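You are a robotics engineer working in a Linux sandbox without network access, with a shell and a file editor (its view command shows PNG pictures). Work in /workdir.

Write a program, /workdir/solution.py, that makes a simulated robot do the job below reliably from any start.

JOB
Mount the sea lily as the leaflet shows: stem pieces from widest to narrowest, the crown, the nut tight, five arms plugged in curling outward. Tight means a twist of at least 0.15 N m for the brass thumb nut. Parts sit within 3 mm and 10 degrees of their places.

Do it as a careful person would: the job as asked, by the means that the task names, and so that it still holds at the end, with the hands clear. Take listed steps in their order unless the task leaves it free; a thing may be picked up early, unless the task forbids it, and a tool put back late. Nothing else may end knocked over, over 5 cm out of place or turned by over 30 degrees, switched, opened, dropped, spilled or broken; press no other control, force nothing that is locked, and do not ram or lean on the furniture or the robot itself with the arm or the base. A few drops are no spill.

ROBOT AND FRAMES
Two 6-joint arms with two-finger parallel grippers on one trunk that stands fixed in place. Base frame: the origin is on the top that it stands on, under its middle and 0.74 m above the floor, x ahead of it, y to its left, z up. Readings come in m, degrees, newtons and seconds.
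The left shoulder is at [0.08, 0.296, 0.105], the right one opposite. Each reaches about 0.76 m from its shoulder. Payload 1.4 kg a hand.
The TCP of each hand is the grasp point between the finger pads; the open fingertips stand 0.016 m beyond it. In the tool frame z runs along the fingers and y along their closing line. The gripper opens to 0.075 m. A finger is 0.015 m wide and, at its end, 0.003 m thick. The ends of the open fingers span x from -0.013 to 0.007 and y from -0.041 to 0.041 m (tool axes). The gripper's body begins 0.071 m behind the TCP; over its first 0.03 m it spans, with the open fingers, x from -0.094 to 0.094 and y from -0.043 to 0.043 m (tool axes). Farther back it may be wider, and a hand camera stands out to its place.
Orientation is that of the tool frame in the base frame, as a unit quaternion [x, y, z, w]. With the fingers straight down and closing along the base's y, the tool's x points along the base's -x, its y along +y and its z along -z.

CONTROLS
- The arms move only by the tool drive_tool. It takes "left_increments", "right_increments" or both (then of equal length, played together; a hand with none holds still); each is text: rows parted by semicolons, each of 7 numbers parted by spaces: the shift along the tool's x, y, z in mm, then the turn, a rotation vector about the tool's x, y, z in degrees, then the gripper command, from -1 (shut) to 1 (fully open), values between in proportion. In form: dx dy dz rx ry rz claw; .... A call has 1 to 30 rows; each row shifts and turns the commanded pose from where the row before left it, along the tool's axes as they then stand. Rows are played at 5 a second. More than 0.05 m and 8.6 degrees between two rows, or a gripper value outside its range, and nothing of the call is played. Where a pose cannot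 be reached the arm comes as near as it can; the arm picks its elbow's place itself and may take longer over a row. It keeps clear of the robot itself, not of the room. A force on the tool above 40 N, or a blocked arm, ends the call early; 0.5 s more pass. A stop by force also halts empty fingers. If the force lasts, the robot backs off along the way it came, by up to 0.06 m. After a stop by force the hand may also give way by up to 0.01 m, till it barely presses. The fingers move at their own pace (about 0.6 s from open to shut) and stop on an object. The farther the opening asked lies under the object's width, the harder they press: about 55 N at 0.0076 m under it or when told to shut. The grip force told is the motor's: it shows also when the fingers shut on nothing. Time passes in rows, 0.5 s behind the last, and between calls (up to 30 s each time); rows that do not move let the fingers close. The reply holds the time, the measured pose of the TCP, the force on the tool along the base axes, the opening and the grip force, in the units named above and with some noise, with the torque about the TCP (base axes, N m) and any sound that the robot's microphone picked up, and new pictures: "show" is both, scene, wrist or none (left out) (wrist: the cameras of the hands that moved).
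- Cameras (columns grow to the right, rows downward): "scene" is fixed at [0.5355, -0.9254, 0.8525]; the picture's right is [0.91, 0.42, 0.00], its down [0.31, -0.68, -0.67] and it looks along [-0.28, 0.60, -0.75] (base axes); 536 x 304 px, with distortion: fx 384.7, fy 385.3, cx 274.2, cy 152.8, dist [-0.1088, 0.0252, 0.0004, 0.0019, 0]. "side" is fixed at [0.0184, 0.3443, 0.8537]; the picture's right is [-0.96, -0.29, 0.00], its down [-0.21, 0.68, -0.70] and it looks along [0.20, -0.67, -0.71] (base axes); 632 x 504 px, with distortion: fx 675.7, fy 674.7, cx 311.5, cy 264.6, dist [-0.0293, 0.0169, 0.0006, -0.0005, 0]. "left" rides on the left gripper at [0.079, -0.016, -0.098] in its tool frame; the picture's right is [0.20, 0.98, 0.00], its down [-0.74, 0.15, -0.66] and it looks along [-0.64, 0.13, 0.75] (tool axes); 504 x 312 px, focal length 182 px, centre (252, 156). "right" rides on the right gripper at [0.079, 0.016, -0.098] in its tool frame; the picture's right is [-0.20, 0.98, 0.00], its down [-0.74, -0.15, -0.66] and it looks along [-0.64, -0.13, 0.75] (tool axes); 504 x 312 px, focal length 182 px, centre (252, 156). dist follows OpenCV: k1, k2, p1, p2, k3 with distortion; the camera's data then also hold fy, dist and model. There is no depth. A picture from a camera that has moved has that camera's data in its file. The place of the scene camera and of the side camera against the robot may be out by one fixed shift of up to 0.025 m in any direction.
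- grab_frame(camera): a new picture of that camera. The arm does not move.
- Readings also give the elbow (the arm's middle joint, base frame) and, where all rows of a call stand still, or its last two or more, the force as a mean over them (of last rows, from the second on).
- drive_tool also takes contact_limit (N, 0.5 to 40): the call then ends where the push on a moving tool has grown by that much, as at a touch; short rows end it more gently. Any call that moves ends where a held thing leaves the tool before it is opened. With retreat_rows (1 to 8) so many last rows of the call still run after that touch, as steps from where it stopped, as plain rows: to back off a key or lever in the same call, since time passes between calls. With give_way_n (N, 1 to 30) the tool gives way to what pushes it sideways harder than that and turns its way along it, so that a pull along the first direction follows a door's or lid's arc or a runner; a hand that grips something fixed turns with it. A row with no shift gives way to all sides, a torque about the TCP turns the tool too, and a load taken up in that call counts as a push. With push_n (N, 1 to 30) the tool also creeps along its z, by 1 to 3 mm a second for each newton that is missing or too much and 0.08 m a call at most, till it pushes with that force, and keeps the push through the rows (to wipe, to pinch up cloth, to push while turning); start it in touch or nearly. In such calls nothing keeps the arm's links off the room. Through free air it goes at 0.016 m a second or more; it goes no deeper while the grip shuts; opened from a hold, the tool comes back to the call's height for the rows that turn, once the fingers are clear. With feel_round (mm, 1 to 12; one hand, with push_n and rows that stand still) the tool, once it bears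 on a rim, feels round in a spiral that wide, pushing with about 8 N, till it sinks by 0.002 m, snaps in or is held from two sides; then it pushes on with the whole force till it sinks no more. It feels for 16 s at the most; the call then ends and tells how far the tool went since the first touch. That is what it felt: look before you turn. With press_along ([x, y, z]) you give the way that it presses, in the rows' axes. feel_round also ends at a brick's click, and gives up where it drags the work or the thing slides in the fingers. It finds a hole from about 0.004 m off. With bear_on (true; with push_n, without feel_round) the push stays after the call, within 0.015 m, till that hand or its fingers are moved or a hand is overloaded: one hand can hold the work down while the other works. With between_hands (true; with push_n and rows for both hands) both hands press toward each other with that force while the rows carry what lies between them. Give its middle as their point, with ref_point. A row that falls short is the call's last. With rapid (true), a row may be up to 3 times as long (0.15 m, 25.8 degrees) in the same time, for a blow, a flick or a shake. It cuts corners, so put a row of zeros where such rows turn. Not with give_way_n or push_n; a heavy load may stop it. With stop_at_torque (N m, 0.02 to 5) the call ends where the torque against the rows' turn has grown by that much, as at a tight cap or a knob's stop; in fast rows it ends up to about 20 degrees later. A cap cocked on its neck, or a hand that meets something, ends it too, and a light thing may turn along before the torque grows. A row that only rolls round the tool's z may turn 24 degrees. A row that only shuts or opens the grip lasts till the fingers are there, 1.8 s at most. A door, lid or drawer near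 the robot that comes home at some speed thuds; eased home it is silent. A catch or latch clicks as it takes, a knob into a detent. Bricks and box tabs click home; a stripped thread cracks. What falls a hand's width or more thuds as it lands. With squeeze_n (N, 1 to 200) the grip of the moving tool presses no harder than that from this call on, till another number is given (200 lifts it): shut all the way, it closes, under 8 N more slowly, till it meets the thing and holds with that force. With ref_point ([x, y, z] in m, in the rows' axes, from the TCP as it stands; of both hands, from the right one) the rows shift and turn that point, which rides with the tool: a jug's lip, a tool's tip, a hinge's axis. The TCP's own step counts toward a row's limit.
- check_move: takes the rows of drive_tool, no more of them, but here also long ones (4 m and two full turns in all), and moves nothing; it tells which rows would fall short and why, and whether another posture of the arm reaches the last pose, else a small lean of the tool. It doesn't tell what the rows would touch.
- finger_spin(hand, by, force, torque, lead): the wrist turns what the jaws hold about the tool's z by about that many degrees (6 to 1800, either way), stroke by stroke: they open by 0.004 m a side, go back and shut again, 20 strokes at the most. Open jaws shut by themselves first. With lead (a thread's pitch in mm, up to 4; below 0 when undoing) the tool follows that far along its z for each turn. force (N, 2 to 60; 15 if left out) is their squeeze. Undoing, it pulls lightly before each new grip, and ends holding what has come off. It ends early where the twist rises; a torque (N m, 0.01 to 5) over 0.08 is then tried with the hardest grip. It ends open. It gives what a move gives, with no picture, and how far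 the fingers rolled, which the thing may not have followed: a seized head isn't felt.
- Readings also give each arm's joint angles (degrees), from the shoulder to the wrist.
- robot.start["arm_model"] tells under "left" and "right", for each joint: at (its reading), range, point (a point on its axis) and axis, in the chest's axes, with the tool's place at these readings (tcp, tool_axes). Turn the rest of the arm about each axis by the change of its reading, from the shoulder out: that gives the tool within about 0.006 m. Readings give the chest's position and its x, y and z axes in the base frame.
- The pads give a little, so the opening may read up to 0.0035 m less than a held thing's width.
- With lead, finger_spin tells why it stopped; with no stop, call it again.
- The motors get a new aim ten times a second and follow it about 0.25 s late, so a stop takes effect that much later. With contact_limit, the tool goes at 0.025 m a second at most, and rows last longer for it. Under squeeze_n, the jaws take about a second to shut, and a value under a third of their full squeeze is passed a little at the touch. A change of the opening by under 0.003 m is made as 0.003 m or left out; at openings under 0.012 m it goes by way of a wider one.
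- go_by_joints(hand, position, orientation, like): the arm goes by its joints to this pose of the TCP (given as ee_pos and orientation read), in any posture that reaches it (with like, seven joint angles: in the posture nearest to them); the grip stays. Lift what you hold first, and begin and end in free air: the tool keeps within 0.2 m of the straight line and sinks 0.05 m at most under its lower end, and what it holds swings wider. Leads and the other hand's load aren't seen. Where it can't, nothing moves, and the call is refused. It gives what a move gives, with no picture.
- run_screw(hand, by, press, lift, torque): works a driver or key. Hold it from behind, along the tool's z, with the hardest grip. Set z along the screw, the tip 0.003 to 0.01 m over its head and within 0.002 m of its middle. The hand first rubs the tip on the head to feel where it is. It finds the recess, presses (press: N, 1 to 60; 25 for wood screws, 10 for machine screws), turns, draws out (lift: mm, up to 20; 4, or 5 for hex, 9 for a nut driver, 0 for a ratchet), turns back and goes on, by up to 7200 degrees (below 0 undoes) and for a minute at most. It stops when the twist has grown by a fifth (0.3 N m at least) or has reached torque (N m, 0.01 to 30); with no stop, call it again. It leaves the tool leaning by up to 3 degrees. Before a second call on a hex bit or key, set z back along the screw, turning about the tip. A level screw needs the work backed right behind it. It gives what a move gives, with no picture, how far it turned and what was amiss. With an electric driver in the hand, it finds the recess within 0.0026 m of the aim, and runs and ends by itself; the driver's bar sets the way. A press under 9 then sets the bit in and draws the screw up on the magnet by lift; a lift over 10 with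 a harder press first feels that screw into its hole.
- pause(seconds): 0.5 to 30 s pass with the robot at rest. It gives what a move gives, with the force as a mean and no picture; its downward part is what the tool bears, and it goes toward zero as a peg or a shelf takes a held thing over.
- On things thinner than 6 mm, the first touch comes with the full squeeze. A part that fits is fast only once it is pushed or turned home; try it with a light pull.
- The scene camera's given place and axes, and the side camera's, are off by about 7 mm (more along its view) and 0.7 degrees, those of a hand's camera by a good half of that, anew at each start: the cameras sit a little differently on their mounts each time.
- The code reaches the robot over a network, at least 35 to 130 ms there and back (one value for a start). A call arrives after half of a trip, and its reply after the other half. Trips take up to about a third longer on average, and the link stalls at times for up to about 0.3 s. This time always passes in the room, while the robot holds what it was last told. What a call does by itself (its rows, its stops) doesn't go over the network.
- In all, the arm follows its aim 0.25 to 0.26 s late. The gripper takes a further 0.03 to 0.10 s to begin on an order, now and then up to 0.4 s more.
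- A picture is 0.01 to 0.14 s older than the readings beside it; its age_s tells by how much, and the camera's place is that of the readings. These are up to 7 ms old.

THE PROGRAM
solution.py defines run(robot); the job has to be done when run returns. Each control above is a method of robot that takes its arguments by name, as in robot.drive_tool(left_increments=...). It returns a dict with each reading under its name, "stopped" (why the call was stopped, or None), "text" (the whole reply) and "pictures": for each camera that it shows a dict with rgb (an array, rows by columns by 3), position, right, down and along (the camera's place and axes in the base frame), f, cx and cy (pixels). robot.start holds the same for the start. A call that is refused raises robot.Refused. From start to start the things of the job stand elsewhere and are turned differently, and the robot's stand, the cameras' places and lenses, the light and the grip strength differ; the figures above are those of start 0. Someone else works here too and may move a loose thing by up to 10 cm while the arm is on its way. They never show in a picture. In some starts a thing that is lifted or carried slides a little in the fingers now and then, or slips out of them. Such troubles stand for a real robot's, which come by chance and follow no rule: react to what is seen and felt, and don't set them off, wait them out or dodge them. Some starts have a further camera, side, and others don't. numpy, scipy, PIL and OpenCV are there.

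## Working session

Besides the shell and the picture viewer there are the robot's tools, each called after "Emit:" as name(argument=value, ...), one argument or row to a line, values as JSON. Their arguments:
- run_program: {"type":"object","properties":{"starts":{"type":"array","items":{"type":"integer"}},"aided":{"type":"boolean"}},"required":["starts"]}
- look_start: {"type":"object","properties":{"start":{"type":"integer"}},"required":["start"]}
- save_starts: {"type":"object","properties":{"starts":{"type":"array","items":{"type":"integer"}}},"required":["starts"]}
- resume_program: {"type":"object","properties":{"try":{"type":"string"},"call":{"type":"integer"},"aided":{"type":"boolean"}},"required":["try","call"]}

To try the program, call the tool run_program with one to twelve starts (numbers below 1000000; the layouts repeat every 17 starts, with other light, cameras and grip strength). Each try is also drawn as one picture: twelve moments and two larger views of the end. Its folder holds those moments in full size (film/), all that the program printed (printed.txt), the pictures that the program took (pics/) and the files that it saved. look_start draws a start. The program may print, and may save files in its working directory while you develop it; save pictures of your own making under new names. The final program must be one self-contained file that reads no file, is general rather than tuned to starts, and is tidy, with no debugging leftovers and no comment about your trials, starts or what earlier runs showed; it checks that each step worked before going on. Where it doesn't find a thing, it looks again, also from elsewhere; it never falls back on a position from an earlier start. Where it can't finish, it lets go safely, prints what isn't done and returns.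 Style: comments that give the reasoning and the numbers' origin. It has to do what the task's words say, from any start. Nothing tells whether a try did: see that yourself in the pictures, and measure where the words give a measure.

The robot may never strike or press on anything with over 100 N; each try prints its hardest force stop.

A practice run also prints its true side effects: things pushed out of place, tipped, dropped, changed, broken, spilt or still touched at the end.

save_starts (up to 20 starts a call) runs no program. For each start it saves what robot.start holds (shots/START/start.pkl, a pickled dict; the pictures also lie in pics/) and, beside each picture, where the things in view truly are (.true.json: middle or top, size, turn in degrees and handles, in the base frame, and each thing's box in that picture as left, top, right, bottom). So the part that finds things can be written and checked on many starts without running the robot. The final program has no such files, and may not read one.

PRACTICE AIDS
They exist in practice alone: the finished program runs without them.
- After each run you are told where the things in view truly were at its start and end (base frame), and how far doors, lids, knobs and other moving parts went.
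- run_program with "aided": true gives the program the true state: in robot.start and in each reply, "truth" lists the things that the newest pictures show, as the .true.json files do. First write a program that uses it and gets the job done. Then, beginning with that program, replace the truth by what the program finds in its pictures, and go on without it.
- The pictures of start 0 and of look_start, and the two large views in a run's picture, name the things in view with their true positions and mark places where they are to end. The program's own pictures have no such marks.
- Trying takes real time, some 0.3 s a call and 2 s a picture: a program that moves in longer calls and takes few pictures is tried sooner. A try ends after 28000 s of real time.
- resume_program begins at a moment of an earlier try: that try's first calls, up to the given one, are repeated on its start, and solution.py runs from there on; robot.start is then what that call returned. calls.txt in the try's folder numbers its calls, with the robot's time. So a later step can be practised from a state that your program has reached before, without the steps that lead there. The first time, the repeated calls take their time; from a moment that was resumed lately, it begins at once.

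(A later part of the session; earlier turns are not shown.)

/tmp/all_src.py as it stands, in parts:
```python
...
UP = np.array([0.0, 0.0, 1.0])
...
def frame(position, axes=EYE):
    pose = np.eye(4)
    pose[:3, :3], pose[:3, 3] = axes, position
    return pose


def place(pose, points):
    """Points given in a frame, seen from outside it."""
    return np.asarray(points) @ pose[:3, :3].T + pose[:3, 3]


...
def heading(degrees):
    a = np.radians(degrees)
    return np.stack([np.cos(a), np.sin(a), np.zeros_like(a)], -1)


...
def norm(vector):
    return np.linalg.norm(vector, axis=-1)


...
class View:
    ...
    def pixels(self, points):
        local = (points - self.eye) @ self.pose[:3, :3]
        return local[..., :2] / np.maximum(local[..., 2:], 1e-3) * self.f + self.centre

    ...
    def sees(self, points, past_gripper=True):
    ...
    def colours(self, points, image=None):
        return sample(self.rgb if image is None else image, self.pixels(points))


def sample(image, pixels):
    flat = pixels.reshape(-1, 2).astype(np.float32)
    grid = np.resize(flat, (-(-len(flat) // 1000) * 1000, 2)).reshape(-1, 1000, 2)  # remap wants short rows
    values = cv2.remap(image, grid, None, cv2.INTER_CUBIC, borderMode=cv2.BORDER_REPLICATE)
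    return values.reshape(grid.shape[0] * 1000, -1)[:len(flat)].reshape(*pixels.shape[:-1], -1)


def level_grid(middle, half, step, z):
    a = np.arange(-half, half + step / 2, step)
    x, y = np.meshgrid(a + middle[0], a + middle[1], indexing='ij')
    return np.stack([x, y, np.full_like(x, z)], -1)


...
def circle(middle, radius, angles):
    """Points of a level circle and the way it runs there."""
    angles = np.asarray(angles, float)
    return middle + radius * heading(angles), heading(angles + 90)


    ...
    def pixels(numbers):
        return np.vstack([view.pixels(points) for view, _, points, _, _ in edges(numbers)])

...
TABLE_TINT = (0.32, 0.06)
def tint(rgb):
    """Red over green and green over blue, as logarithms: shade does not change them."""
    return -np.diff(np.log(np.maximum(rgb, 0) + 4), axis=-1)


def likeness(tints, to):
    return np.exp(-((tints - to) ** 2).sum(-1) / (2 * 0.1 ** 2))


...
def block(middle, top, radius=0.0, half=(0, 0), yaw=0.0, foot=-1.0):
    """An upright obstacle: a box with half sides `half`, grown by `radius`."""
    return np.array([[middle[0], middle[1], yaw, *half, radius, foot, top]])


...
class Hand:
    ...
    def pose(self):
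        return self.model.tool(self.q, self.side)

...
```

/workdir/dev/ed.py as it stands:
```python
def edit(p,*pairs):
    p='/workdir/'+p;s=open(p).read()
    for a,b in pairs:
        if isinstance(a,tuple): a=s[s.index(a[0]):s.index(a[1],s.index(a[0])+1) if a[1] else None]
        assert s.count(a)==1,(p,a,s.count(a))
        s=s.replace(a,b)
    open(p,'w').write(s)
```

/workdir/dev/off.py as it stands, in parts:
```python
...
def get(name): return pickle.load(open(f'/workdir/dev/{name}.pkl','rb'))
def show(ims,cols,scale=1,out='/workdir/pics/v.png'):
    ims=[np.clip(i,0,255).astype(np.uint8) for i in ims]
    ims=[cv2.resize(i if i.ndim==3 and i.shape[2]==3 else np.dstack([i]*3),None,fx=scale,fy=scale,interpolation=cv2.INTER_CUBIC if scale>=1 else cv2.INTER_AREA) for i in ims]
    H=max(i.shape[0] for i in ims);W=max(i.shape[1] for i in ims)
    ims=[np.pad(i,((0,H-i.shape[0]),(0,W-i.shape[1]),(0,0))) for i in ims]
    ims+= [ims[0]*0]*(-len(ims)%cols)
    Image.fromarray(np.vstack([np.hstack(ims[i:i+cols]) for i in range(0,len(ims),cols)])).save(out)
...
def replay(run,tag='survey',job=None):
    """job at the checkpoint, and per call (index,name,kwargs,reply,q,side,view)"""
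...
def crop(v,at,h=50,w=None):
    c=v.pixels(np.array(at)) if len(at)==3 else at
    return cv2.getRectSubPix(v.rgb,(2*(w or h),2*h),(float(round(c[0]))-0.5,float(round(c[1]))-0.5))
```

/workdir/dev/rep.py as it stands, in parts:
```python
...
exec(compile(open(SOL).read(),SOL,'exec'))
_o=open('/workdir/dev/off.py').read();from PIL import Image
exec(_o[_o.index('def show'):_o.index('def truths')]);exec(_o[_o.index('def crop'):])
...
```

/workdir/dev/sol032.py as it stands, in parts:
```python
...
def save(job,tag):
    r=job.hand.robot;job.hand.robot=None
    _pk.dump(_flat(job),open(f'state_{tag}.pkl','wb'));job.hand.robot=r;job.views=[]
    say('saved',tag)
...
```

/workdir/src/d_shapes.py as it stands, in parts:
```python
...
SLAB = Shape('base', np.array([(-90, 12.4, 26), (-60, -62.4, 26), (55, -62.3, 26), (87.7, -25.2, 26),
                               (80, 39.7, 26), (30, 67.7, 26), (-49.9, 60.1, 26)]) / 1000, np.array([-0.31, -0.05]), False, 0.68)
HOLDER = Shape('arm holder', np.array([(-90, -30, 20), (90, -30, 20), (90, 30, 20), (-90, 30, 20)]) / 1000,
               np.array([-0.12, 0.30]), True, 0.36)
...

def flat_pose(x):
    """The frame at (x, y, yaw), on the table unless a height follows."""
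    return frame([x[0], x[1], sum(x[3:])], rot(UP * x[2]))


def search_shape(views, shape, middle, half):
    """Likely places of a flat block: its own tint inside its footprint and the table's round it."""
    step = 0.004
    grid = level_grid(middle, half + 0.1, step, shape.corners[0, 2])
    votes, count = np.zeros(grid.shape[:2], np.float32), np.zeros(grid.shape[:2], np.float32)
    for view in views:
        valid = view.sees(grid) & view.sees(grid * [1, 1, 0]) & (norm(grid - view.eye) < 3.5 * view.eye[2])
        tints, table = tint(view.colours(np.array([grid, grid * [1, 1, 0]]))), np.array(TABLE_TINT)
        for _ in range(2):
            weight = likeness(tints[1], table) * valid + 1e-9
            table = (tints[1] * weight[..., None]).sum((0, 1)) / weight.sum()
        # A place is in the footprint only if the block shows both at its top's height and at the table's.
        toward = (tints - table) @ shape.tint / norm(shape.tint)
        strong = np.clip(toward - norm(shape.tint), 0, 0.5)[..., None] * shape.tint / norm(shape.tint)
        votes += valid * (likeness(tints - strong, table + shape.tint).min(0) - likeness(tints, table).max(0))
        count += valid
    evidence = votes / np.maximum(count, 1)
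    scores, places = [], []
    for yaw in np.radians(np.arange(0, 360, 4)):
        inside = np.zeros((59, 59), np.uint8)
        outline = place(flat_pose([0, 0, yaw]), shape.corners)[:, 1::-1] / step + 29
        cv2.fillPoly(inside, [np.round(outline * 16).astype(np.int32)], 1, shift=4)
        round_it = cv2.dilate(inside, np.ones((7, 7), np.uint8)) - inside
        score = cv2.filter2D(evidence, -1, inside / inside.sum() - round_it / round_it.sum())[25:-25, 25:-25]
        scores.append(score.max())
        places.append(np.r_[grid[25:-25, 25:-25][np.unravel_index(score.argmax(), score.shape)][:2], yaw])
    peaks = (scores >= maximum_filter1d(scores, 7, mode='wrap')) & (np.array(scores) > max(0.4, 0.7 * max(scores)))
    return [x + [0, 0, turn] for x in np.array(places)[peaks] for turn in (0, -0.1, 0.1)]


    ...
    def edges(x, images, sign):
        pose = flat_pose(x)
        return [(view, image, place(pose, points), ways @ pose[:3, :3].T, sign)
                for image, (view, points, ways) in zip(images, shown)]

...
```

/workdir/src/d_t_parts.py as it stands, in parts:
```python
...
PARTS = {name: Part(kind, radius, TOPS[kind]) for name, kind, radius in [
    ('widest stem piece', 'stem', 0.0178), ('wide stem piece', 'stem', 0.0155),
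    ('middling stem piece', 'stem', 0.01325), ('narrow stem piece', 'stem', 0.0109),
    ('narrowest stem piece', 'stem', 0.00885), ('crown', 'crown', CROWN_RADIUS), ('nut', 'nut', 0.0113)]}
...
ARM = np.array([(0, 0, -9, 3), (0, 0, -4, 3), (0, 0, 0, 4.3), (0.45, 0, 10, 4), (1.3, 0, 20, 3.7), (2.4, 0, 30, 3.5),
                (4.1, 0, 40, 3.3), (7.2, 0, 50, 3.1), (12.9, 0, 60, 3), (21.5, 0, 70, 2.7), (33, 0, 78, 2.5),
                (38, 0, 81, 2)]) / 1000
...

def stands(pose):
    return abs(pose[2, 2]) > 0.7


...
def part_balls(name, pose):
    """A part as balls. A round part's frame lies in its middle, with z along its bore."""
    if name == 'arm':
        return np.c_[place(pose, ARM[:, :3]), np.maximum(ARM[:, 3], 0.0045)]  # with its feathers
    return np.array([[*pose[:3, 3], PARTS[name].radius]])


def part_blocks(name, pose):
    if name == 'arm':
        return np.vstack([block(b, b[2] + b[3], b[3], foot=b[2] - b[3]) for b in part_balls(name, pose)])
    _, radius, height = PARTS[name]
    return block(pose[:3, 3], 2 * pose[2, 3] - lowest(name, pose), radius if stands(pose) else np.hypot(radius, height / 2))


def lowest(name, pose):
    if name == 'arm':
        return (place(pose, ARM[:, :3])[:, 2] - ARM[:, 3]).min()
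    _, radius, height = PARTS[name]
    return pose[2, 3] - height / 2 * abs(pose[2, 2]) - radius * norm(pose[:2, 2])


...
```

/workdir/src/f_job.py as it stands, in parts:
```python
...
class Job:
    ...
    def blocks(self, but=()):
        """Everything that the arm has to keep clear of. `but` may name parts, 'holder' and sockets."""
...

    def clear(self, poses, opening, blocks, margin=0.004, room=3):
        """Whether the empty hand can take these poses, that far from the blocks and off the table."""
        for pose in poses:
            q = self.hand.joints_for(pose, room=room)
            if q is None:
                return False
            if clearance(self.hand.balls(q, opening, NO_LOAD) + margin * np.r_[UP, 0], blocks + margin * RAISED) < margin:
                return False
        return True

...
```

Emit:
resume_program(
  try="035_start25",
  call=319,
  aided=true,
)

```text
start 25: the program ran to its end; ended at 977 s after 96 calls; force stops 0; side effects: none; picture: runs/038_start25/film.png
truly, at the start (base frame, m): sea lily base middle [0.318, -0.253, 0.088], turned -37.0 degrees; widest stem piece middle [0.166, -0.275, 0.01], turned -44.0 degrees; wide stem piece middle [0.157, -0.083, 0.01], turned -11.0 degrees; middling stem piece middle [0.149, -0.206, 0.01], turned -55.0 degrees; narrow stem piece middle [0.214, -0.336, 0.01], turned -14.0 degrees; narrowest stem piece middle [0.195, -0.133, 0.01], turned -29.0 degrees; sea lily crown middle [0.381, -0.449, 0.015], turned -52.0 degrees; feathery arm middle [0.488, -0.38, 0.056], turned 58.0 degrees; feathery arm middle [0.517, -0.398, 0.056], turned 58.0 degrees; feathery arm middle [0.546, -0.417, 0.056], turned 58.0 degrees; feathery arm middle [0.574,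 -0.435, 0.056], turned 58.0 degrees; feathery arm middle [0.603, -0.453, 0.056], turned 58.0 degrees; brass thumb nut middle [0.246, -0.457, 0.006], turned -164.0 degrees; sea lily leaflet middle [0.511, -0.088, 0.133], turned -31.0 degrees; arm holder middle [0.536, -0.432, 0.011], turned -32.0 degrees
truly, at the end (base frame, m): sea lily base middle [0.318, -0.252, 0.088], turned -38.0 degrees; widest stem piece middle [0.317, -0.255, 0.046], turned -24.0 degrees; wide stem piece middle [0.317, -0.255, 0.066], turned -65.0 degrees; middling stem piece middle [0.317, -0.255, 0.086], turned -55.0 degrees; narrow stem piece middle [0.317, -0.254, 0.106], turned 30.0 degrees; narrowest stem piece middle [0.317, -0.255, 0.126], turned -64.0 degrees; sea lily crown middle [0.316, -0.255, 0.151], turned -26.0 degrees; feathery arm middle [0.413, -0.229, 0.023], turned -24.0 degrees; feathery arm middle [0.448, -0.252, 0.004], turned -33.0 degrees; feathery arm middle [0.481, -0.249, 0.008], turned -155.0 degrees; feathery arm middle [0.402, -0.199, 0.019], turned -58.0 degrees; feathery arm middle [0.565, -0.319, 0.004], turned 100.0 degrees; brass thumb nut middle [0.317, -0.255, 0.172], turned -137.0 degrees; arm holder middle [0.512, -0.411, 0.011], turned -44.0 degrees; sea lily leaflet middle [0.511, -0.087, 0.133], turned -31.0 degrees
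[14 739] dropped arm 13 [ 350.24 -256.86  235.18]
[25 762] dropped arm 9 [ 361.3  -258.87  233.07]
[36 787] dropped arm 18 [ 330.48 -244.44  233.32]
[36 787] drag [ 0.53 -0.43 -0.56] [ 0.51 -0.41 -0.74] 0.075 20
[45 807] dragged 0.0598 [-0.7  0.4  1. ]
[59 836] dropped arm 15 [ 339.08 -243.66  239.46]
[70 860] dropped arm 5 [ 466.88 -322.33  213.49]
[82 910] toured
[85 924] looked feathery arm [0.413, -0.229, 0.023] 117
[88 940] looked feathery arm [0.448, -0.252, 0.004] 91
[90 951] looked feathery arm [0.481, -0.249, 0.008] 84
[93 966] looked feathery arm [0.402, -0.199, 0.019] 111
[96 977] looked feathery arm [0.565, -0.319, 0.004] 91
```

```bash
cd /workdir && ls runs/037_start2 | grep -v img_ ; cat > /tmp/a.py <<'E'
exec(open('/workdir/dev/off.py').read())
ims=[]
for run,src in (('037_start2','034_start2'),('038_start25','035_start25')):
    job,L=replay(run,'end')
    V=[l for l in L[1:] if l and l['v']]
    print([l['i'] for l in V[-10:]])
    ims+=[l['v'].rgb[:200] for l in V[-10:]][::2]+[V[-14]['v'].rgb[:200]]
show(ims,3,0.95)
E
python3 /tmp/a.py
```

```text
calls.txt
film
film.png
log.pkl
more.txt
pics
printed.txt
solution.py
state_end.pkl
[73, 74, 75, 77, 79, 80, 81, 83, 84, 85]
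[83, 85, 87, 88, 89, 90, 91, 93, 95, 96]
```

View /workdir/pics/v.png

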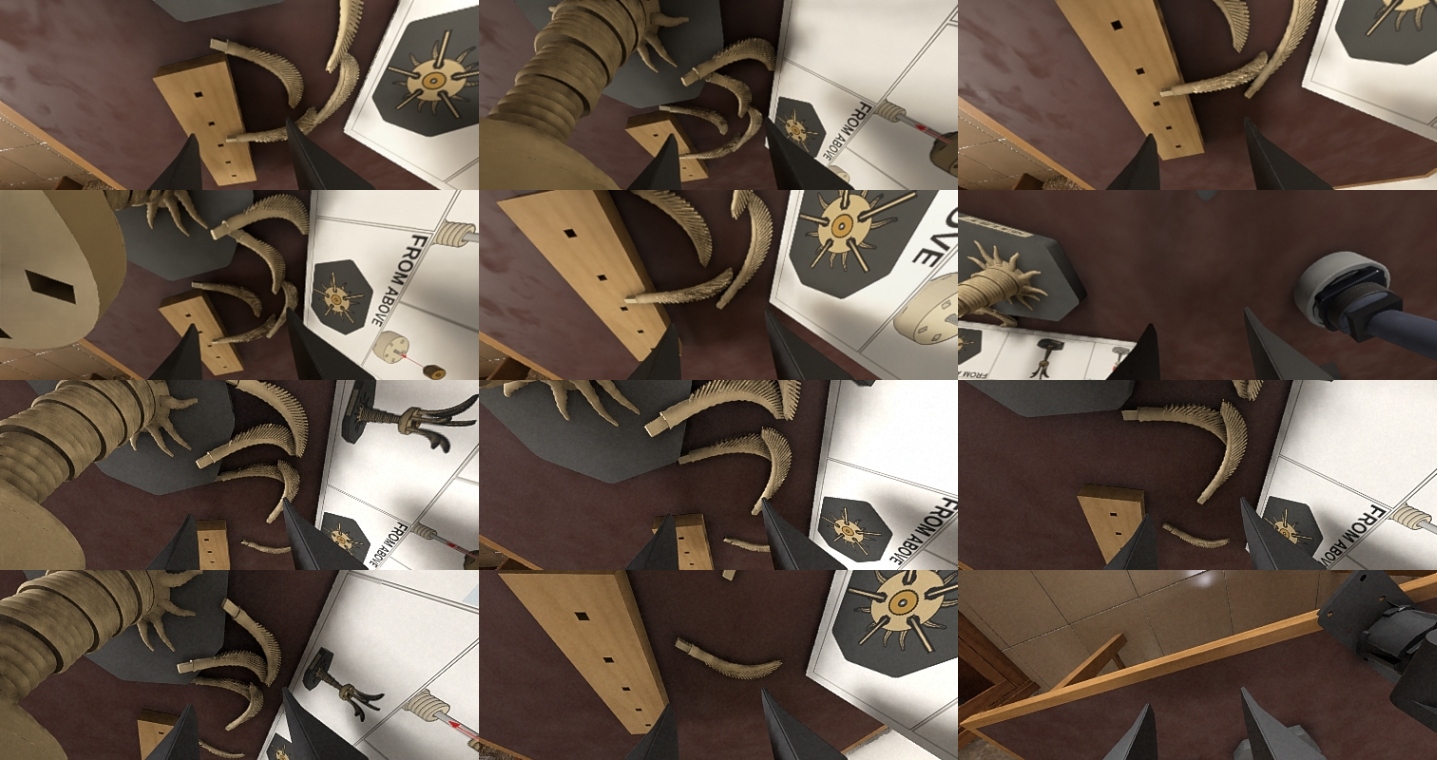

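```bash
cd /workdir && cat > /tmp/a.py <<'E'
exec(open('/workdir/dev/off.py').read())
def ivory(v):
    t=tint(v.rgb);w=likeness(t,TABLE_TINT)*v.free
    for _ in range(2): table=(t*w[...,None]).sum((0,1))/w.sum();w=likeness(t,table)*v.free
    g,b=v.rgb[...,1],v.rgb[...,2]
    return np.float32(np.clip((g+4-np.exp(table[1])*(b+4))/(8+0.08*g)-0.3,0,1))
A=[];B=[]
job,L=replay('036_start19','end')
for i,p in ((158,[0.278,-0.336,0.011]),(160,[0.278,-0.336,0.011]),(164,[0.413,-0.598,0.015]),(165,[0.413,-0.598,0.015]),(167,[0.303,-0.471,0.006])):
    v=L[i]['v'] or L[i+1]['v'] or L[i-1]['v'];p=np.array(p)-[0.012,0,0];A.append(crop(v,p,50));v.rgb=np.dstack([ivory(v)*255]*3);B.append(crop(v,p,50))
job,L=replay('038_start25','end');v=L[96]['v']
g=level_grid([0.555,-0.319],0.06,0.0012,0.004);A.append(v.colours(g)[:100,:100]);B.append(v.colours(g,ivory(v))[:100,:100,0]*255)
v=L[95]['v'];A.append(v.colours(g)[:100,:100]);B.append(v.colours(g,ivory(v))[:100,:100,0]*255)
show(A+B,7,2)
top=np.array(Image.open('/workdir/pics/v.png'))
job,L=replay('036_start19','end');V=[l['v'] for l in L[130:154] if l and l['v']]
show([V[k].rgb[:220] for k in (1,5,9)]+[ivory(V[k])[:220]*255 for k in (1,5,9)],3,0.925)
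bot=np.array(Image.open('/workdir/pics/v.png'));Image.fromarray(np.vstack([top[:,:1398],bot[:,:1398]])).save('/workdir/pics/v.png')
E
python3 /tmp/a.py
```

```text
(no output)
```

View /workdir/pics/v.png

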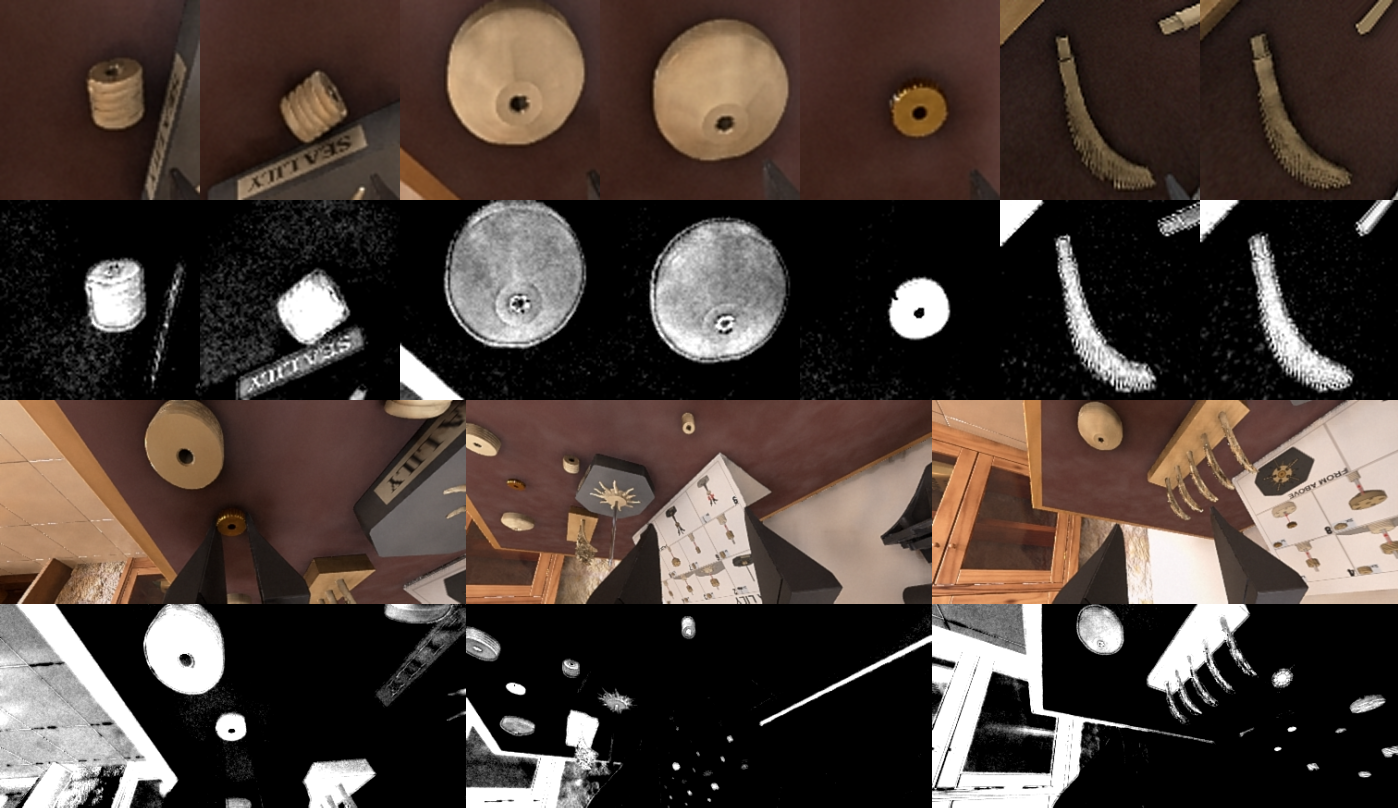

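```bash
cd /workdir && cat > src/d_u_fallen.py <<'E'


# ---------------------------------------------------------------- finding a part that has fallen

def ivory(view, known):
    """For each pixel 1 on ivory or brass, -1 on anything else, and 0 where the gripper or a known block hides the table."""
    table = table_tint(tint(view.rgb), view.free)
    green, blue = view.rgb[..., 1] + 4, view.rgb[..., 2] + 4
    image = np.float32(np.clip(cv2.blur((green - np.exp(table[1]) * blue) / (3 + 0.025 * green), (2, 2)) - 1.8, -1, 1))
    image[(image < 0) & ~view.free] = 0
    round_it = heading(np.arange(15, 360, 30))
    for x, y, yaw, *half, radius, foot, top in known:
        outline = place(flat_pose([x, y, yaw]), np.sign(round_it) * [*half, 0] + (radius + 0.003) * round_it)
        corners = np.vstack([outline + max(foot, 0) * UP, outline + top * UP])
        if view.sees(corners, False).any():
            cv2.fillConvexPoly(image, cv2.convexHull(np.int32(view.pixels(corners))), 0)
    image[[0, -1]] = image[:, [0, -1]] = 0
    return image


def probes(name, view, turns, middles):
    """Pixels just inside and just outside of a part's outline, for many poses at once."""
    def placed(points):
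        return points @ turns.transpose(0, 2, 1) + middles[:, None]

    if name == 'arm':
        spine = placed(ARM[:, :3])
        aside = np.cross(np.gradient(spine, axis=1), spine - view.eye)
        aside /= norm(aside)[..., None]
        width = np.interp(ARM[:, 2:3], [-0.004, 0, 0.02, 0.05, 0.07, 0.081], [0.003, 0.0043, 0.005, 0.007, 0.007, 0.004])
        ends = placed(np.array([(0, 0, -15), (0, 0, -20), (45, 0, 85), (49, 0, 87)]) / 1000)
        inner = [spine + side * 0.55 * width * aside for side in (-1, 1)]
        outer = [spine + side * (width + 0.002) * aside for side in (-1, 1)] + [ends]
        return view.pixels(np.hstack(inner)), view.pixels(np.hstack(outer))
    ways = heading(np.arange(0, 360, 15))
    rims = view.pixels(placed(np.vstack([radius * ways + z * UP for z, radius in rings(name)])))
    centre, ways = view.pixels(middles)[:, None], ways[:, :2]
    reach = ((rims - centre) @ ways.T).max(1)
    reach = (reach[:, None] / np.maximum(ways @ ways.T, 1e-6)).min(2)[..., None]
    return centre + np.hstack([(reach - 1.5) * ways, 0.5 * (reach * ways)[:, ::3]]), centre + (reach + 2) * ways


def rest_heights(name, turns, places, floor_at):
    """How high a part's frame is when the part rests there, so turned."""
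    if name == 'arm':
        balls = ARM[:, :3] @ turns.transpose(0, 2, 1)
        return (floor_at(balls + places[:, None]) + ARM[:, 3] - balls[..., 2]).max(1)
    return floor_at(places) + np.max([radius * norm(turns[:, :2, 2]) - z * turns[:, 2, 2] for z, radius in rings(name)], 0)


def likely_poses(name, seeds, dice, count=12000):
    """Turns and places in which a part may lie over some seed, and whether it leans on something."""
    # The crown can stand, lie on its cone or on its rim, or be upside down.
    tilts = {'arm': (90, -90), 'crown': (0, 42, 90, 180)}.get(name, (0, 90, 90))
    leaning = (dice.random(count) < 0.7) & (name == 'arm')
    angles = np.c_[leaning * dice.uniform(0, 360, count), dice.choice(tilts, count) + leaning * dice.normal(0, 20, count),
                   dice.uniform(0, 360, count)]
    turns = Rotation.from_euler('zxz', angles, degrees=True).as_matrix()
    on_part = dice.choice(ARM[:, :3], count) * (name == 'arm')
    return turns, dice.choice(seeds, count) - np.einsum('nij,nj->ni', turns, on_part), leaning


def fit_fallen(name, sights, floor_at, near, within):
    """(score up to 1, pose) of a part that lies at most `within` from the pose `near`, from (view, ivory image) pairs.

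    With `within` 0 it still lies the same way up. Many random poses are scored by their outlines,
    and the best of them are improved by ever smaller random steps.
    """
    def scored(turns, places, leaning):
        middles = np.c_[places[:, :2], rest_heights(name, turns, places, floor_at)]
        scores = -0.04 * leaning
        for view, image in sights:
            inner, outer = (sample(image, at)[..., 0].mean(1) for at in probes(name, view, turns, middles))
            scores = scores + (inner - outer) / 2 / len(sights)
        return scores, middles

    dice = np.random.default_rng(0)
    if within:
        grid = level_grid(near[:3, 3], within, 0.003, 0).reshape(-1, 3)
        grid[:, 2] = floor_at(grid) + dice.uniform(0.003, 0.02, len(grid))
        seeds = grid[np.mean([view.colours(grid, image)[:, 0] for view, image in sights], 0) > 0.3]
        if not len(seeds):
            return 0, near
        turns, places, leaning = likely_poses(name, seeds, dice)
        best = np.argsort(-scored(turns, places, leaning)[0])[:40]
        turns, places, leaning = turns[best], places[best], leaning[best]
    else:
        turns, places, leaning = np.tile(near[:3, :3], (8, 1, 1)), np.tile(near[:3, 3], (8, 1)), np.zeros(8, bool)
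    pivot = ARM[6, :3] * (name == 'arm')
    for size in np.geomspace(1, 0.06, 16):
        parent = np.repeat(np.arange(len(turns)), 30)
        steps = dice.normal(0, size, (len(parent), 6)) * (np.arange(len(parent)) % 30 > 0)[:, None]
        new = Rotation.from_rotvec(0.2 * steps[:, :3] * np.maximum(leaning[parent, None], UP)).as_matrix() @ turns[parent]
        scores, middles = scored(new, places[parent] + (turns[parent] - new) @ pivot + 0.004 * steps[:, 3:], leaning[parent])
        best = scores.reshape(-1, 30).argmax(1) + 30 * np.arange(len(turns))
        turns, places, scores = new[best], middles[best], scores[best]
    return scores.max(), frame(places[scores.argmax()], turns[scores.argmax()])
E
cat > /tmp/e.py <<'E'
exec(open('dev/ed.py').read())
edit('src/d_shapes.py',("""        tints, table = tint(view.colours(np.array([grid, grid * [1, 1, 0]]))), np.array(TABLE_TINT)
        for _ in range(2):
            weight = likeness(tints[1], table) * valid + 1e-9
            table = (tints[1] * weight[..., None]).sum((0, 1)) / weight.sum()
""","""        tints = tint(view.colours(np.array([grid, grid * [1, 1, 0]])))
        table = table_tint(tints[1], valid)
"""),("def flat_pose(x):",'''def table_tint(tints, valid):
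    """The red top's tint in this light."""
    table = np.array(TABLE_TINT)
    for _ in range(2):
        weight = likeness(tints, table) * valid + 1e-9
        table = (tints * weight[..., None]).sum((0, 1)) / weight.sum()
    return table


def flat_pose(x):'''))
edit('src/d_t_parts.py',("""def stands(pose):
    return abs(pose[2, 2]) > 0.7
""",'''def rings(name):
    """(z, radius) of a round part's edges. Its frame lies in its middle, with z along its bore."""
    _, radius, height = PARTS[name]
    return [(height / 2, radius)] + ([(0.003, radius), (-height / 2, 0.009)] if name == 'crown' else [(-height / 2, radius)])


def stands(pose):
    return abs(pose[2, 2]) > 0.9
'''),('''    """A part as balls. A round part's frame lies in its middle, with z along its bore."""
''',''),
("""    _, radius, height = PARTS[name]
    return pose[2, 3] - height / 2 * abs(pose[2, 2]) - radius * norm(pose[:2, 2])
""","""    return pose[2, 3] + min(z * pose[2, 2] - radius * norm(pose[:2, 2]) for z, radius in rings(name))
"""),
("""    return block(pose[:3, 3], 2 * pose[2, 3] - lowest(name, pose), radius""","""    top = pose[2, 3] + height / 2 * abs(pose[2, 2]) + radius * norm(pose[:2, 2])
    return block(pose[:3, 3], top, radius"""))
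edit('src/f_job.py',("    def clear(self, poses",'''    def floor_at(self, points):
        """The height of the table, the slab or the holder under each point."""
        floor = np.zeros(np.shape(points)[:-1])
        for shape, x in ((SLAB, self.base), (HOLDER, self.holder)):
            corners = place(flat_pose(x), shape.corners)
            inward = np.cross(UP, np.roll(corners, -1, 0) - corners)
            floor = np.where((points @ inward.T > (corners * inward).sum(1)).all(-1), corners[0, 2], floor)
        return floor

    def clear(self, poses'''))
E
python3 /tmp/e.py; cat > /tmp/a.py <<'E'
exec(open('/workdir/dev/off.py').read())
import re
ims=[]
for run in ('037_start2','038_start25','036_start19','036_start28'):
    job,L=replay(run,'end');job.loose={};txt=open(f'/workdir/runs/{run}/printed.txt').read()
    last=int(re.search(r'\[(\d+) \d+\] toured',txt)[1])
    for i,name,c,tilt in re.findall(r'\[(\d+) \d+\] looked (.*) (\[.*\]) (\d+)',txt):
        V=[l['v'] for l in L[last+1:int(i)+1] if l and l['v']];last=int(i);c=np.array(eval(c))
        if not V or (run[-2:]=='28' and tilt=='0' and c[2]<0.011): continue
        name='arm' if 'arm' in name else 'nut' if 'nut' in name else 'crown' if 'crown' in name else name
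        t=time.time();S=[(v,ivory(v,job.blocks(but=['slab']))) for v in V]
        s,p=fit_fallen(name,S,job.floor_at,frame(c-[0.012,0,0]),0.02 if name=='arm' else 0.04)
        mid=place(p,[0.0178,0,0.035]) if name=='arm' else p[:3,3]
        print(run,name,len(V),'%.2f %.1fs'%(s,time.time()-t),(mid-c)*1000,tilt,'%.0f'%np.degrees(np.arccos(p[2,2])))
        v=V[-1];ce=np.round(v.pixels(mid));im=cv2.resize(crop(v,ce,55),None,fx=2,fy=2)
        for P,col in zip(probes(name,v,p[None,:3,:3],p[None,:3,3]),((0,0,255),(0,255,0))):
            for q in P[0]: cv2.circle(im,tuple(np.int32((q-ce+55.5)*2)),1,col,-1)
        ims.append(im)
show(ims,6,1)
E
python3 /tmp/a.py
```

```text
037_start2 arm 2 0.71 0.3s [-8.72 10.25  0.3 ] 91 90
037_start2 arm 2 0.64 0.3s [-13.4    8.11  -0.22] 123 116
037_start2 arm 2 0.53 0.3s [ 6.11 26.68 12.31] 81 136
037_start2 arm 2 0.66 0.3s [-11.27   9.34  -1.59] 114 110
037_start2 arm 2 0.61 0.3s [-5.44  5.64  0.3 ] 91 90
038_start25 arm 2 0.67 0.3s [-8.54 -0.42  2.15] 117 116
038_start25 arm 2 0.69 0.3s [-8.21  2.68  8.01] 91 104
038_start25 arm 2 0.63 0.3s [-0.73  0.37  2.  ] 84 87
038_start25 arm 2 0.65 0.3s [  0.95 -25.33  10.72] 111 126
038_start25 arm 2 0.87 0.3s [-4.65  0.81  1.2 ] 91 87
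036_start19 widest stem piece 2 0.70 0.7s [-7.3   2.78  0.  ] 180 0
036_start19 middling stem piece 2 0.78 0.7s [-12.94   4.57   0.  ] 0 0
036_start19 narrow stem piece 2 0.83 0.7s [-8.06  5.38 -0.1 ] 90 90
036_start19 narrowest stem piece 2 0.00 0.0s [-12.   0.   0.] 0 0
036_start19 crown 2 0.64 1.1s [-5.42  4.93  0.  ] 180 nan
036_start19 nut 2 0.78 0.7s [-8.96  7.28  5.3 ] 0 90
036_start28 narrowest stem piece 2 0.24 0.7s [  1.71  12.93 -11.15] 0 90
036_start28 crown 2 0.68 1.1s [-9.49 -1.99  2.31] 0 42/tmp/a.py:14: RuntimeWarning: invalid value encountered in arccos
  print(run,name,len(V),'%.2f %.1fs'%(s,time.time()-t),(mid-c)*1000,tilt,'%.0f'%np.degrees(np.arccos(p[2,2])))
```

View /workdir/pics/v.png

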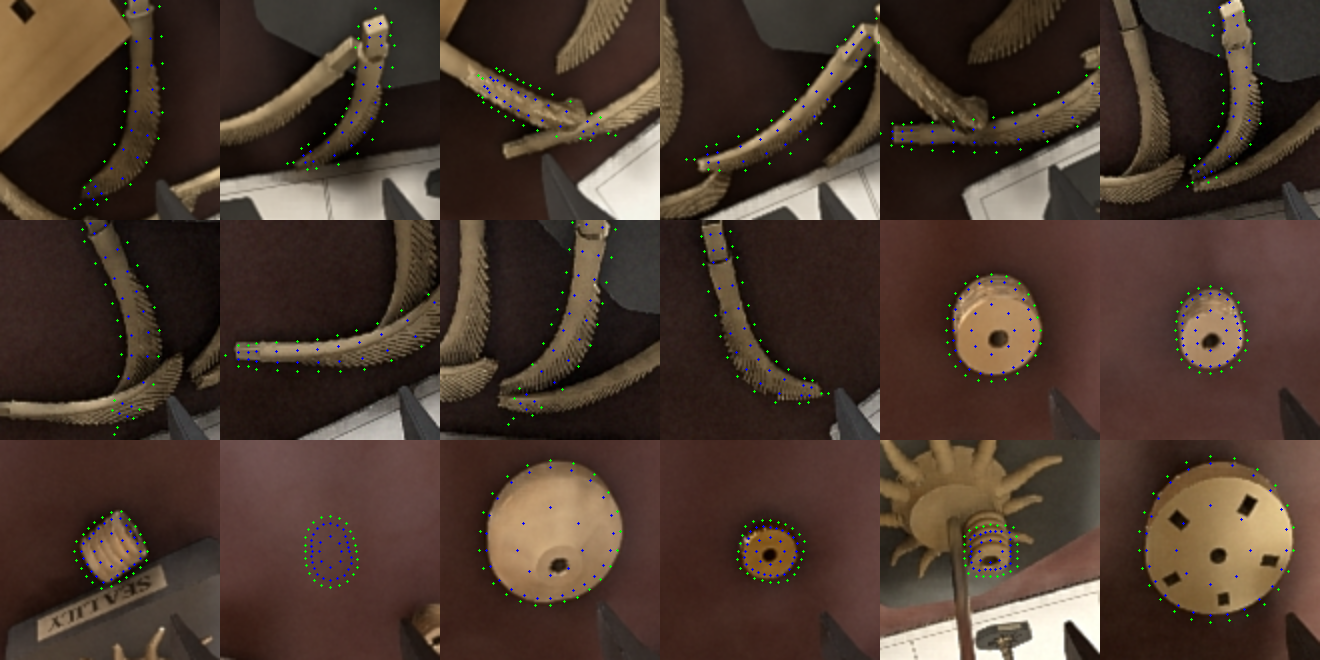

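```bash
cd /workdir && wc src/*.py && cat dev/mk.sh && cat dev/x12.py && cat dev/harness.py
```

```text
   222   1029   8611 src/a_core.py
   200   1248   9756 src/b_view.py
   189   1350   9846 src/c_find.py
   123    917   6644 src/d_shapes.py
    76    518   3426 src/d_t_parts.py
    97    744   5621 src/d_u_fallen.py
   307   2049  15687 src/e_hand.py
   207   1396  10937 src/f_job.py
   157   1041   8520 src/g_parts.py
   131    895   7131 src/h_stack.py
   411   2455  21569 src/i_arms.py
  2120  13642 107748 total
#!/bin/bash
cd /workdir; cat src/[a-y]_*.py $1 dev/harness.py > solution.py; python3 -c "import ast;ast.parse(open('solution.py').read())"

def run(robot):
    Job(robot).build()
_QUIET=('tap','stroke','grip','down','saved','at rod','mounted','more','near holder','over crown','turned','in','grip arm','crown','plan','stack','lifted','base','holder','nut touch','nut tight','curl')

import pickle as _pk, traceback as _tb
np.set_printoptions(precision=2,suppress=True,linewidth=220)
def _slim(r,i):
    r=dict(r);P={}
    for c,p in r.get('pictures',{}).items():
        cv2.imwrite(f'img_{i}_{c}.png',np.asarray(p['rgb'])[...,::-1]);P[c]={a:b for a,b in p.items() if a!='rgb'}
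    r['pictures']=P
    return r
class _Log:
    def __init__(s,robot): s.r=robot;s.start=robot.start;s.Refused=robot.Refused;s.log=[('start',{},dict(robot.start))];s.t=0
    def __getattr__(s,n):
        f=getattr(s.r,n)
        def g(**k):
            r=f(**k);s.log.append((n,k,_slim(r,len(s.log))));s.t=r.get('time',s.t)
            ex=[l for l in r['text'].split('\n') if not l.startswith(('stops so far','left_','right_','time','chest','right joints allow','left joints allow','every row'))]
            if ex and n!='check_move': say('   >>',n,{a:b for a,b in k.items() if 'incre' not in a},*[e.replace("right hand out of reach, approached as far as the arm can","OOR").replace("; the commanded pose is now the measured one","")[:130] for e in ex])
            return r
        return g
_L=None
_QUIET=globals().get("_QUIET",())
def say(*a):
    if _QUIET and str(a[0]).strip() in _QUIET:
        open("more.txt","a").write(" ".join(map(str,("[%d]"%(len(_L.log)-1),*a)))+"\n");return
    print('[%d %.0f]'%(len(_L.log)-1,_L.t),*[('%.4g'%x if isinstance(x,float) else x) for x in a])
_run=run
def run(robot):
    global _L
    _L=_Log(robot)
    try: _run(_L)
    except Exception: print(" | ".join(l.strip() for l in _tb.format_exc().split("\n") if "File" in l or (l and l[0]!=" "))[-420:])
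    finally:
        if 'REPLAY' not in globals(): _pk.dump(_L.log,open('log.pkl','wb'))

def save(job,tag):
    r=job.hand.robot;job.hand.robot=None
    _pk.dump(_flat(job),open(f'state_{tag}.pkl','wb'));job.hand.robot=r;job.views=[]
    say('saved',tag)
def _flat(o):
    n=type(o).__name__
    if n=='View':
        d=dict(o.__dict__);d['matches']={};d['features']=None;d['rgb']=d['rgb'].astype(np.uint8);return ('@','View',d)
    if n in('Job','Hand','Model','Kinematics'): return ('@',n,{k:_flat(v) for k,v in o.__dict__.items()})
    if type(o) is list: return [_flat(v) for v in o]
    return o
def _unflat(o):
    if type(o) is tuple and len(o)==3 and isinstance(o[0],str) and o[0]=='@':
        c=globals()[o[1]];x=c.__new__(c);x.__dict__={k:_unflat(v) for k,v in o[2].items()}
        if o[1]=='View': x.rgb=x.rgb.astype(np.float32)
        return x
    if type(o) is list: return [_unflat(v) for v in o]
    return o
def restore(robot,run,tag):
    job=_unflat(_pk.load(open(f'/workdir/runs/{run}/state_{tag}.pkl','rb')));job.hand.robot=robot
    return job
def truth(job,name):
    return [(t['centre'],t['yaw'],t['tilt']) for t in job.hand.reply.get('truth') or [] if name in t['name']]
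```

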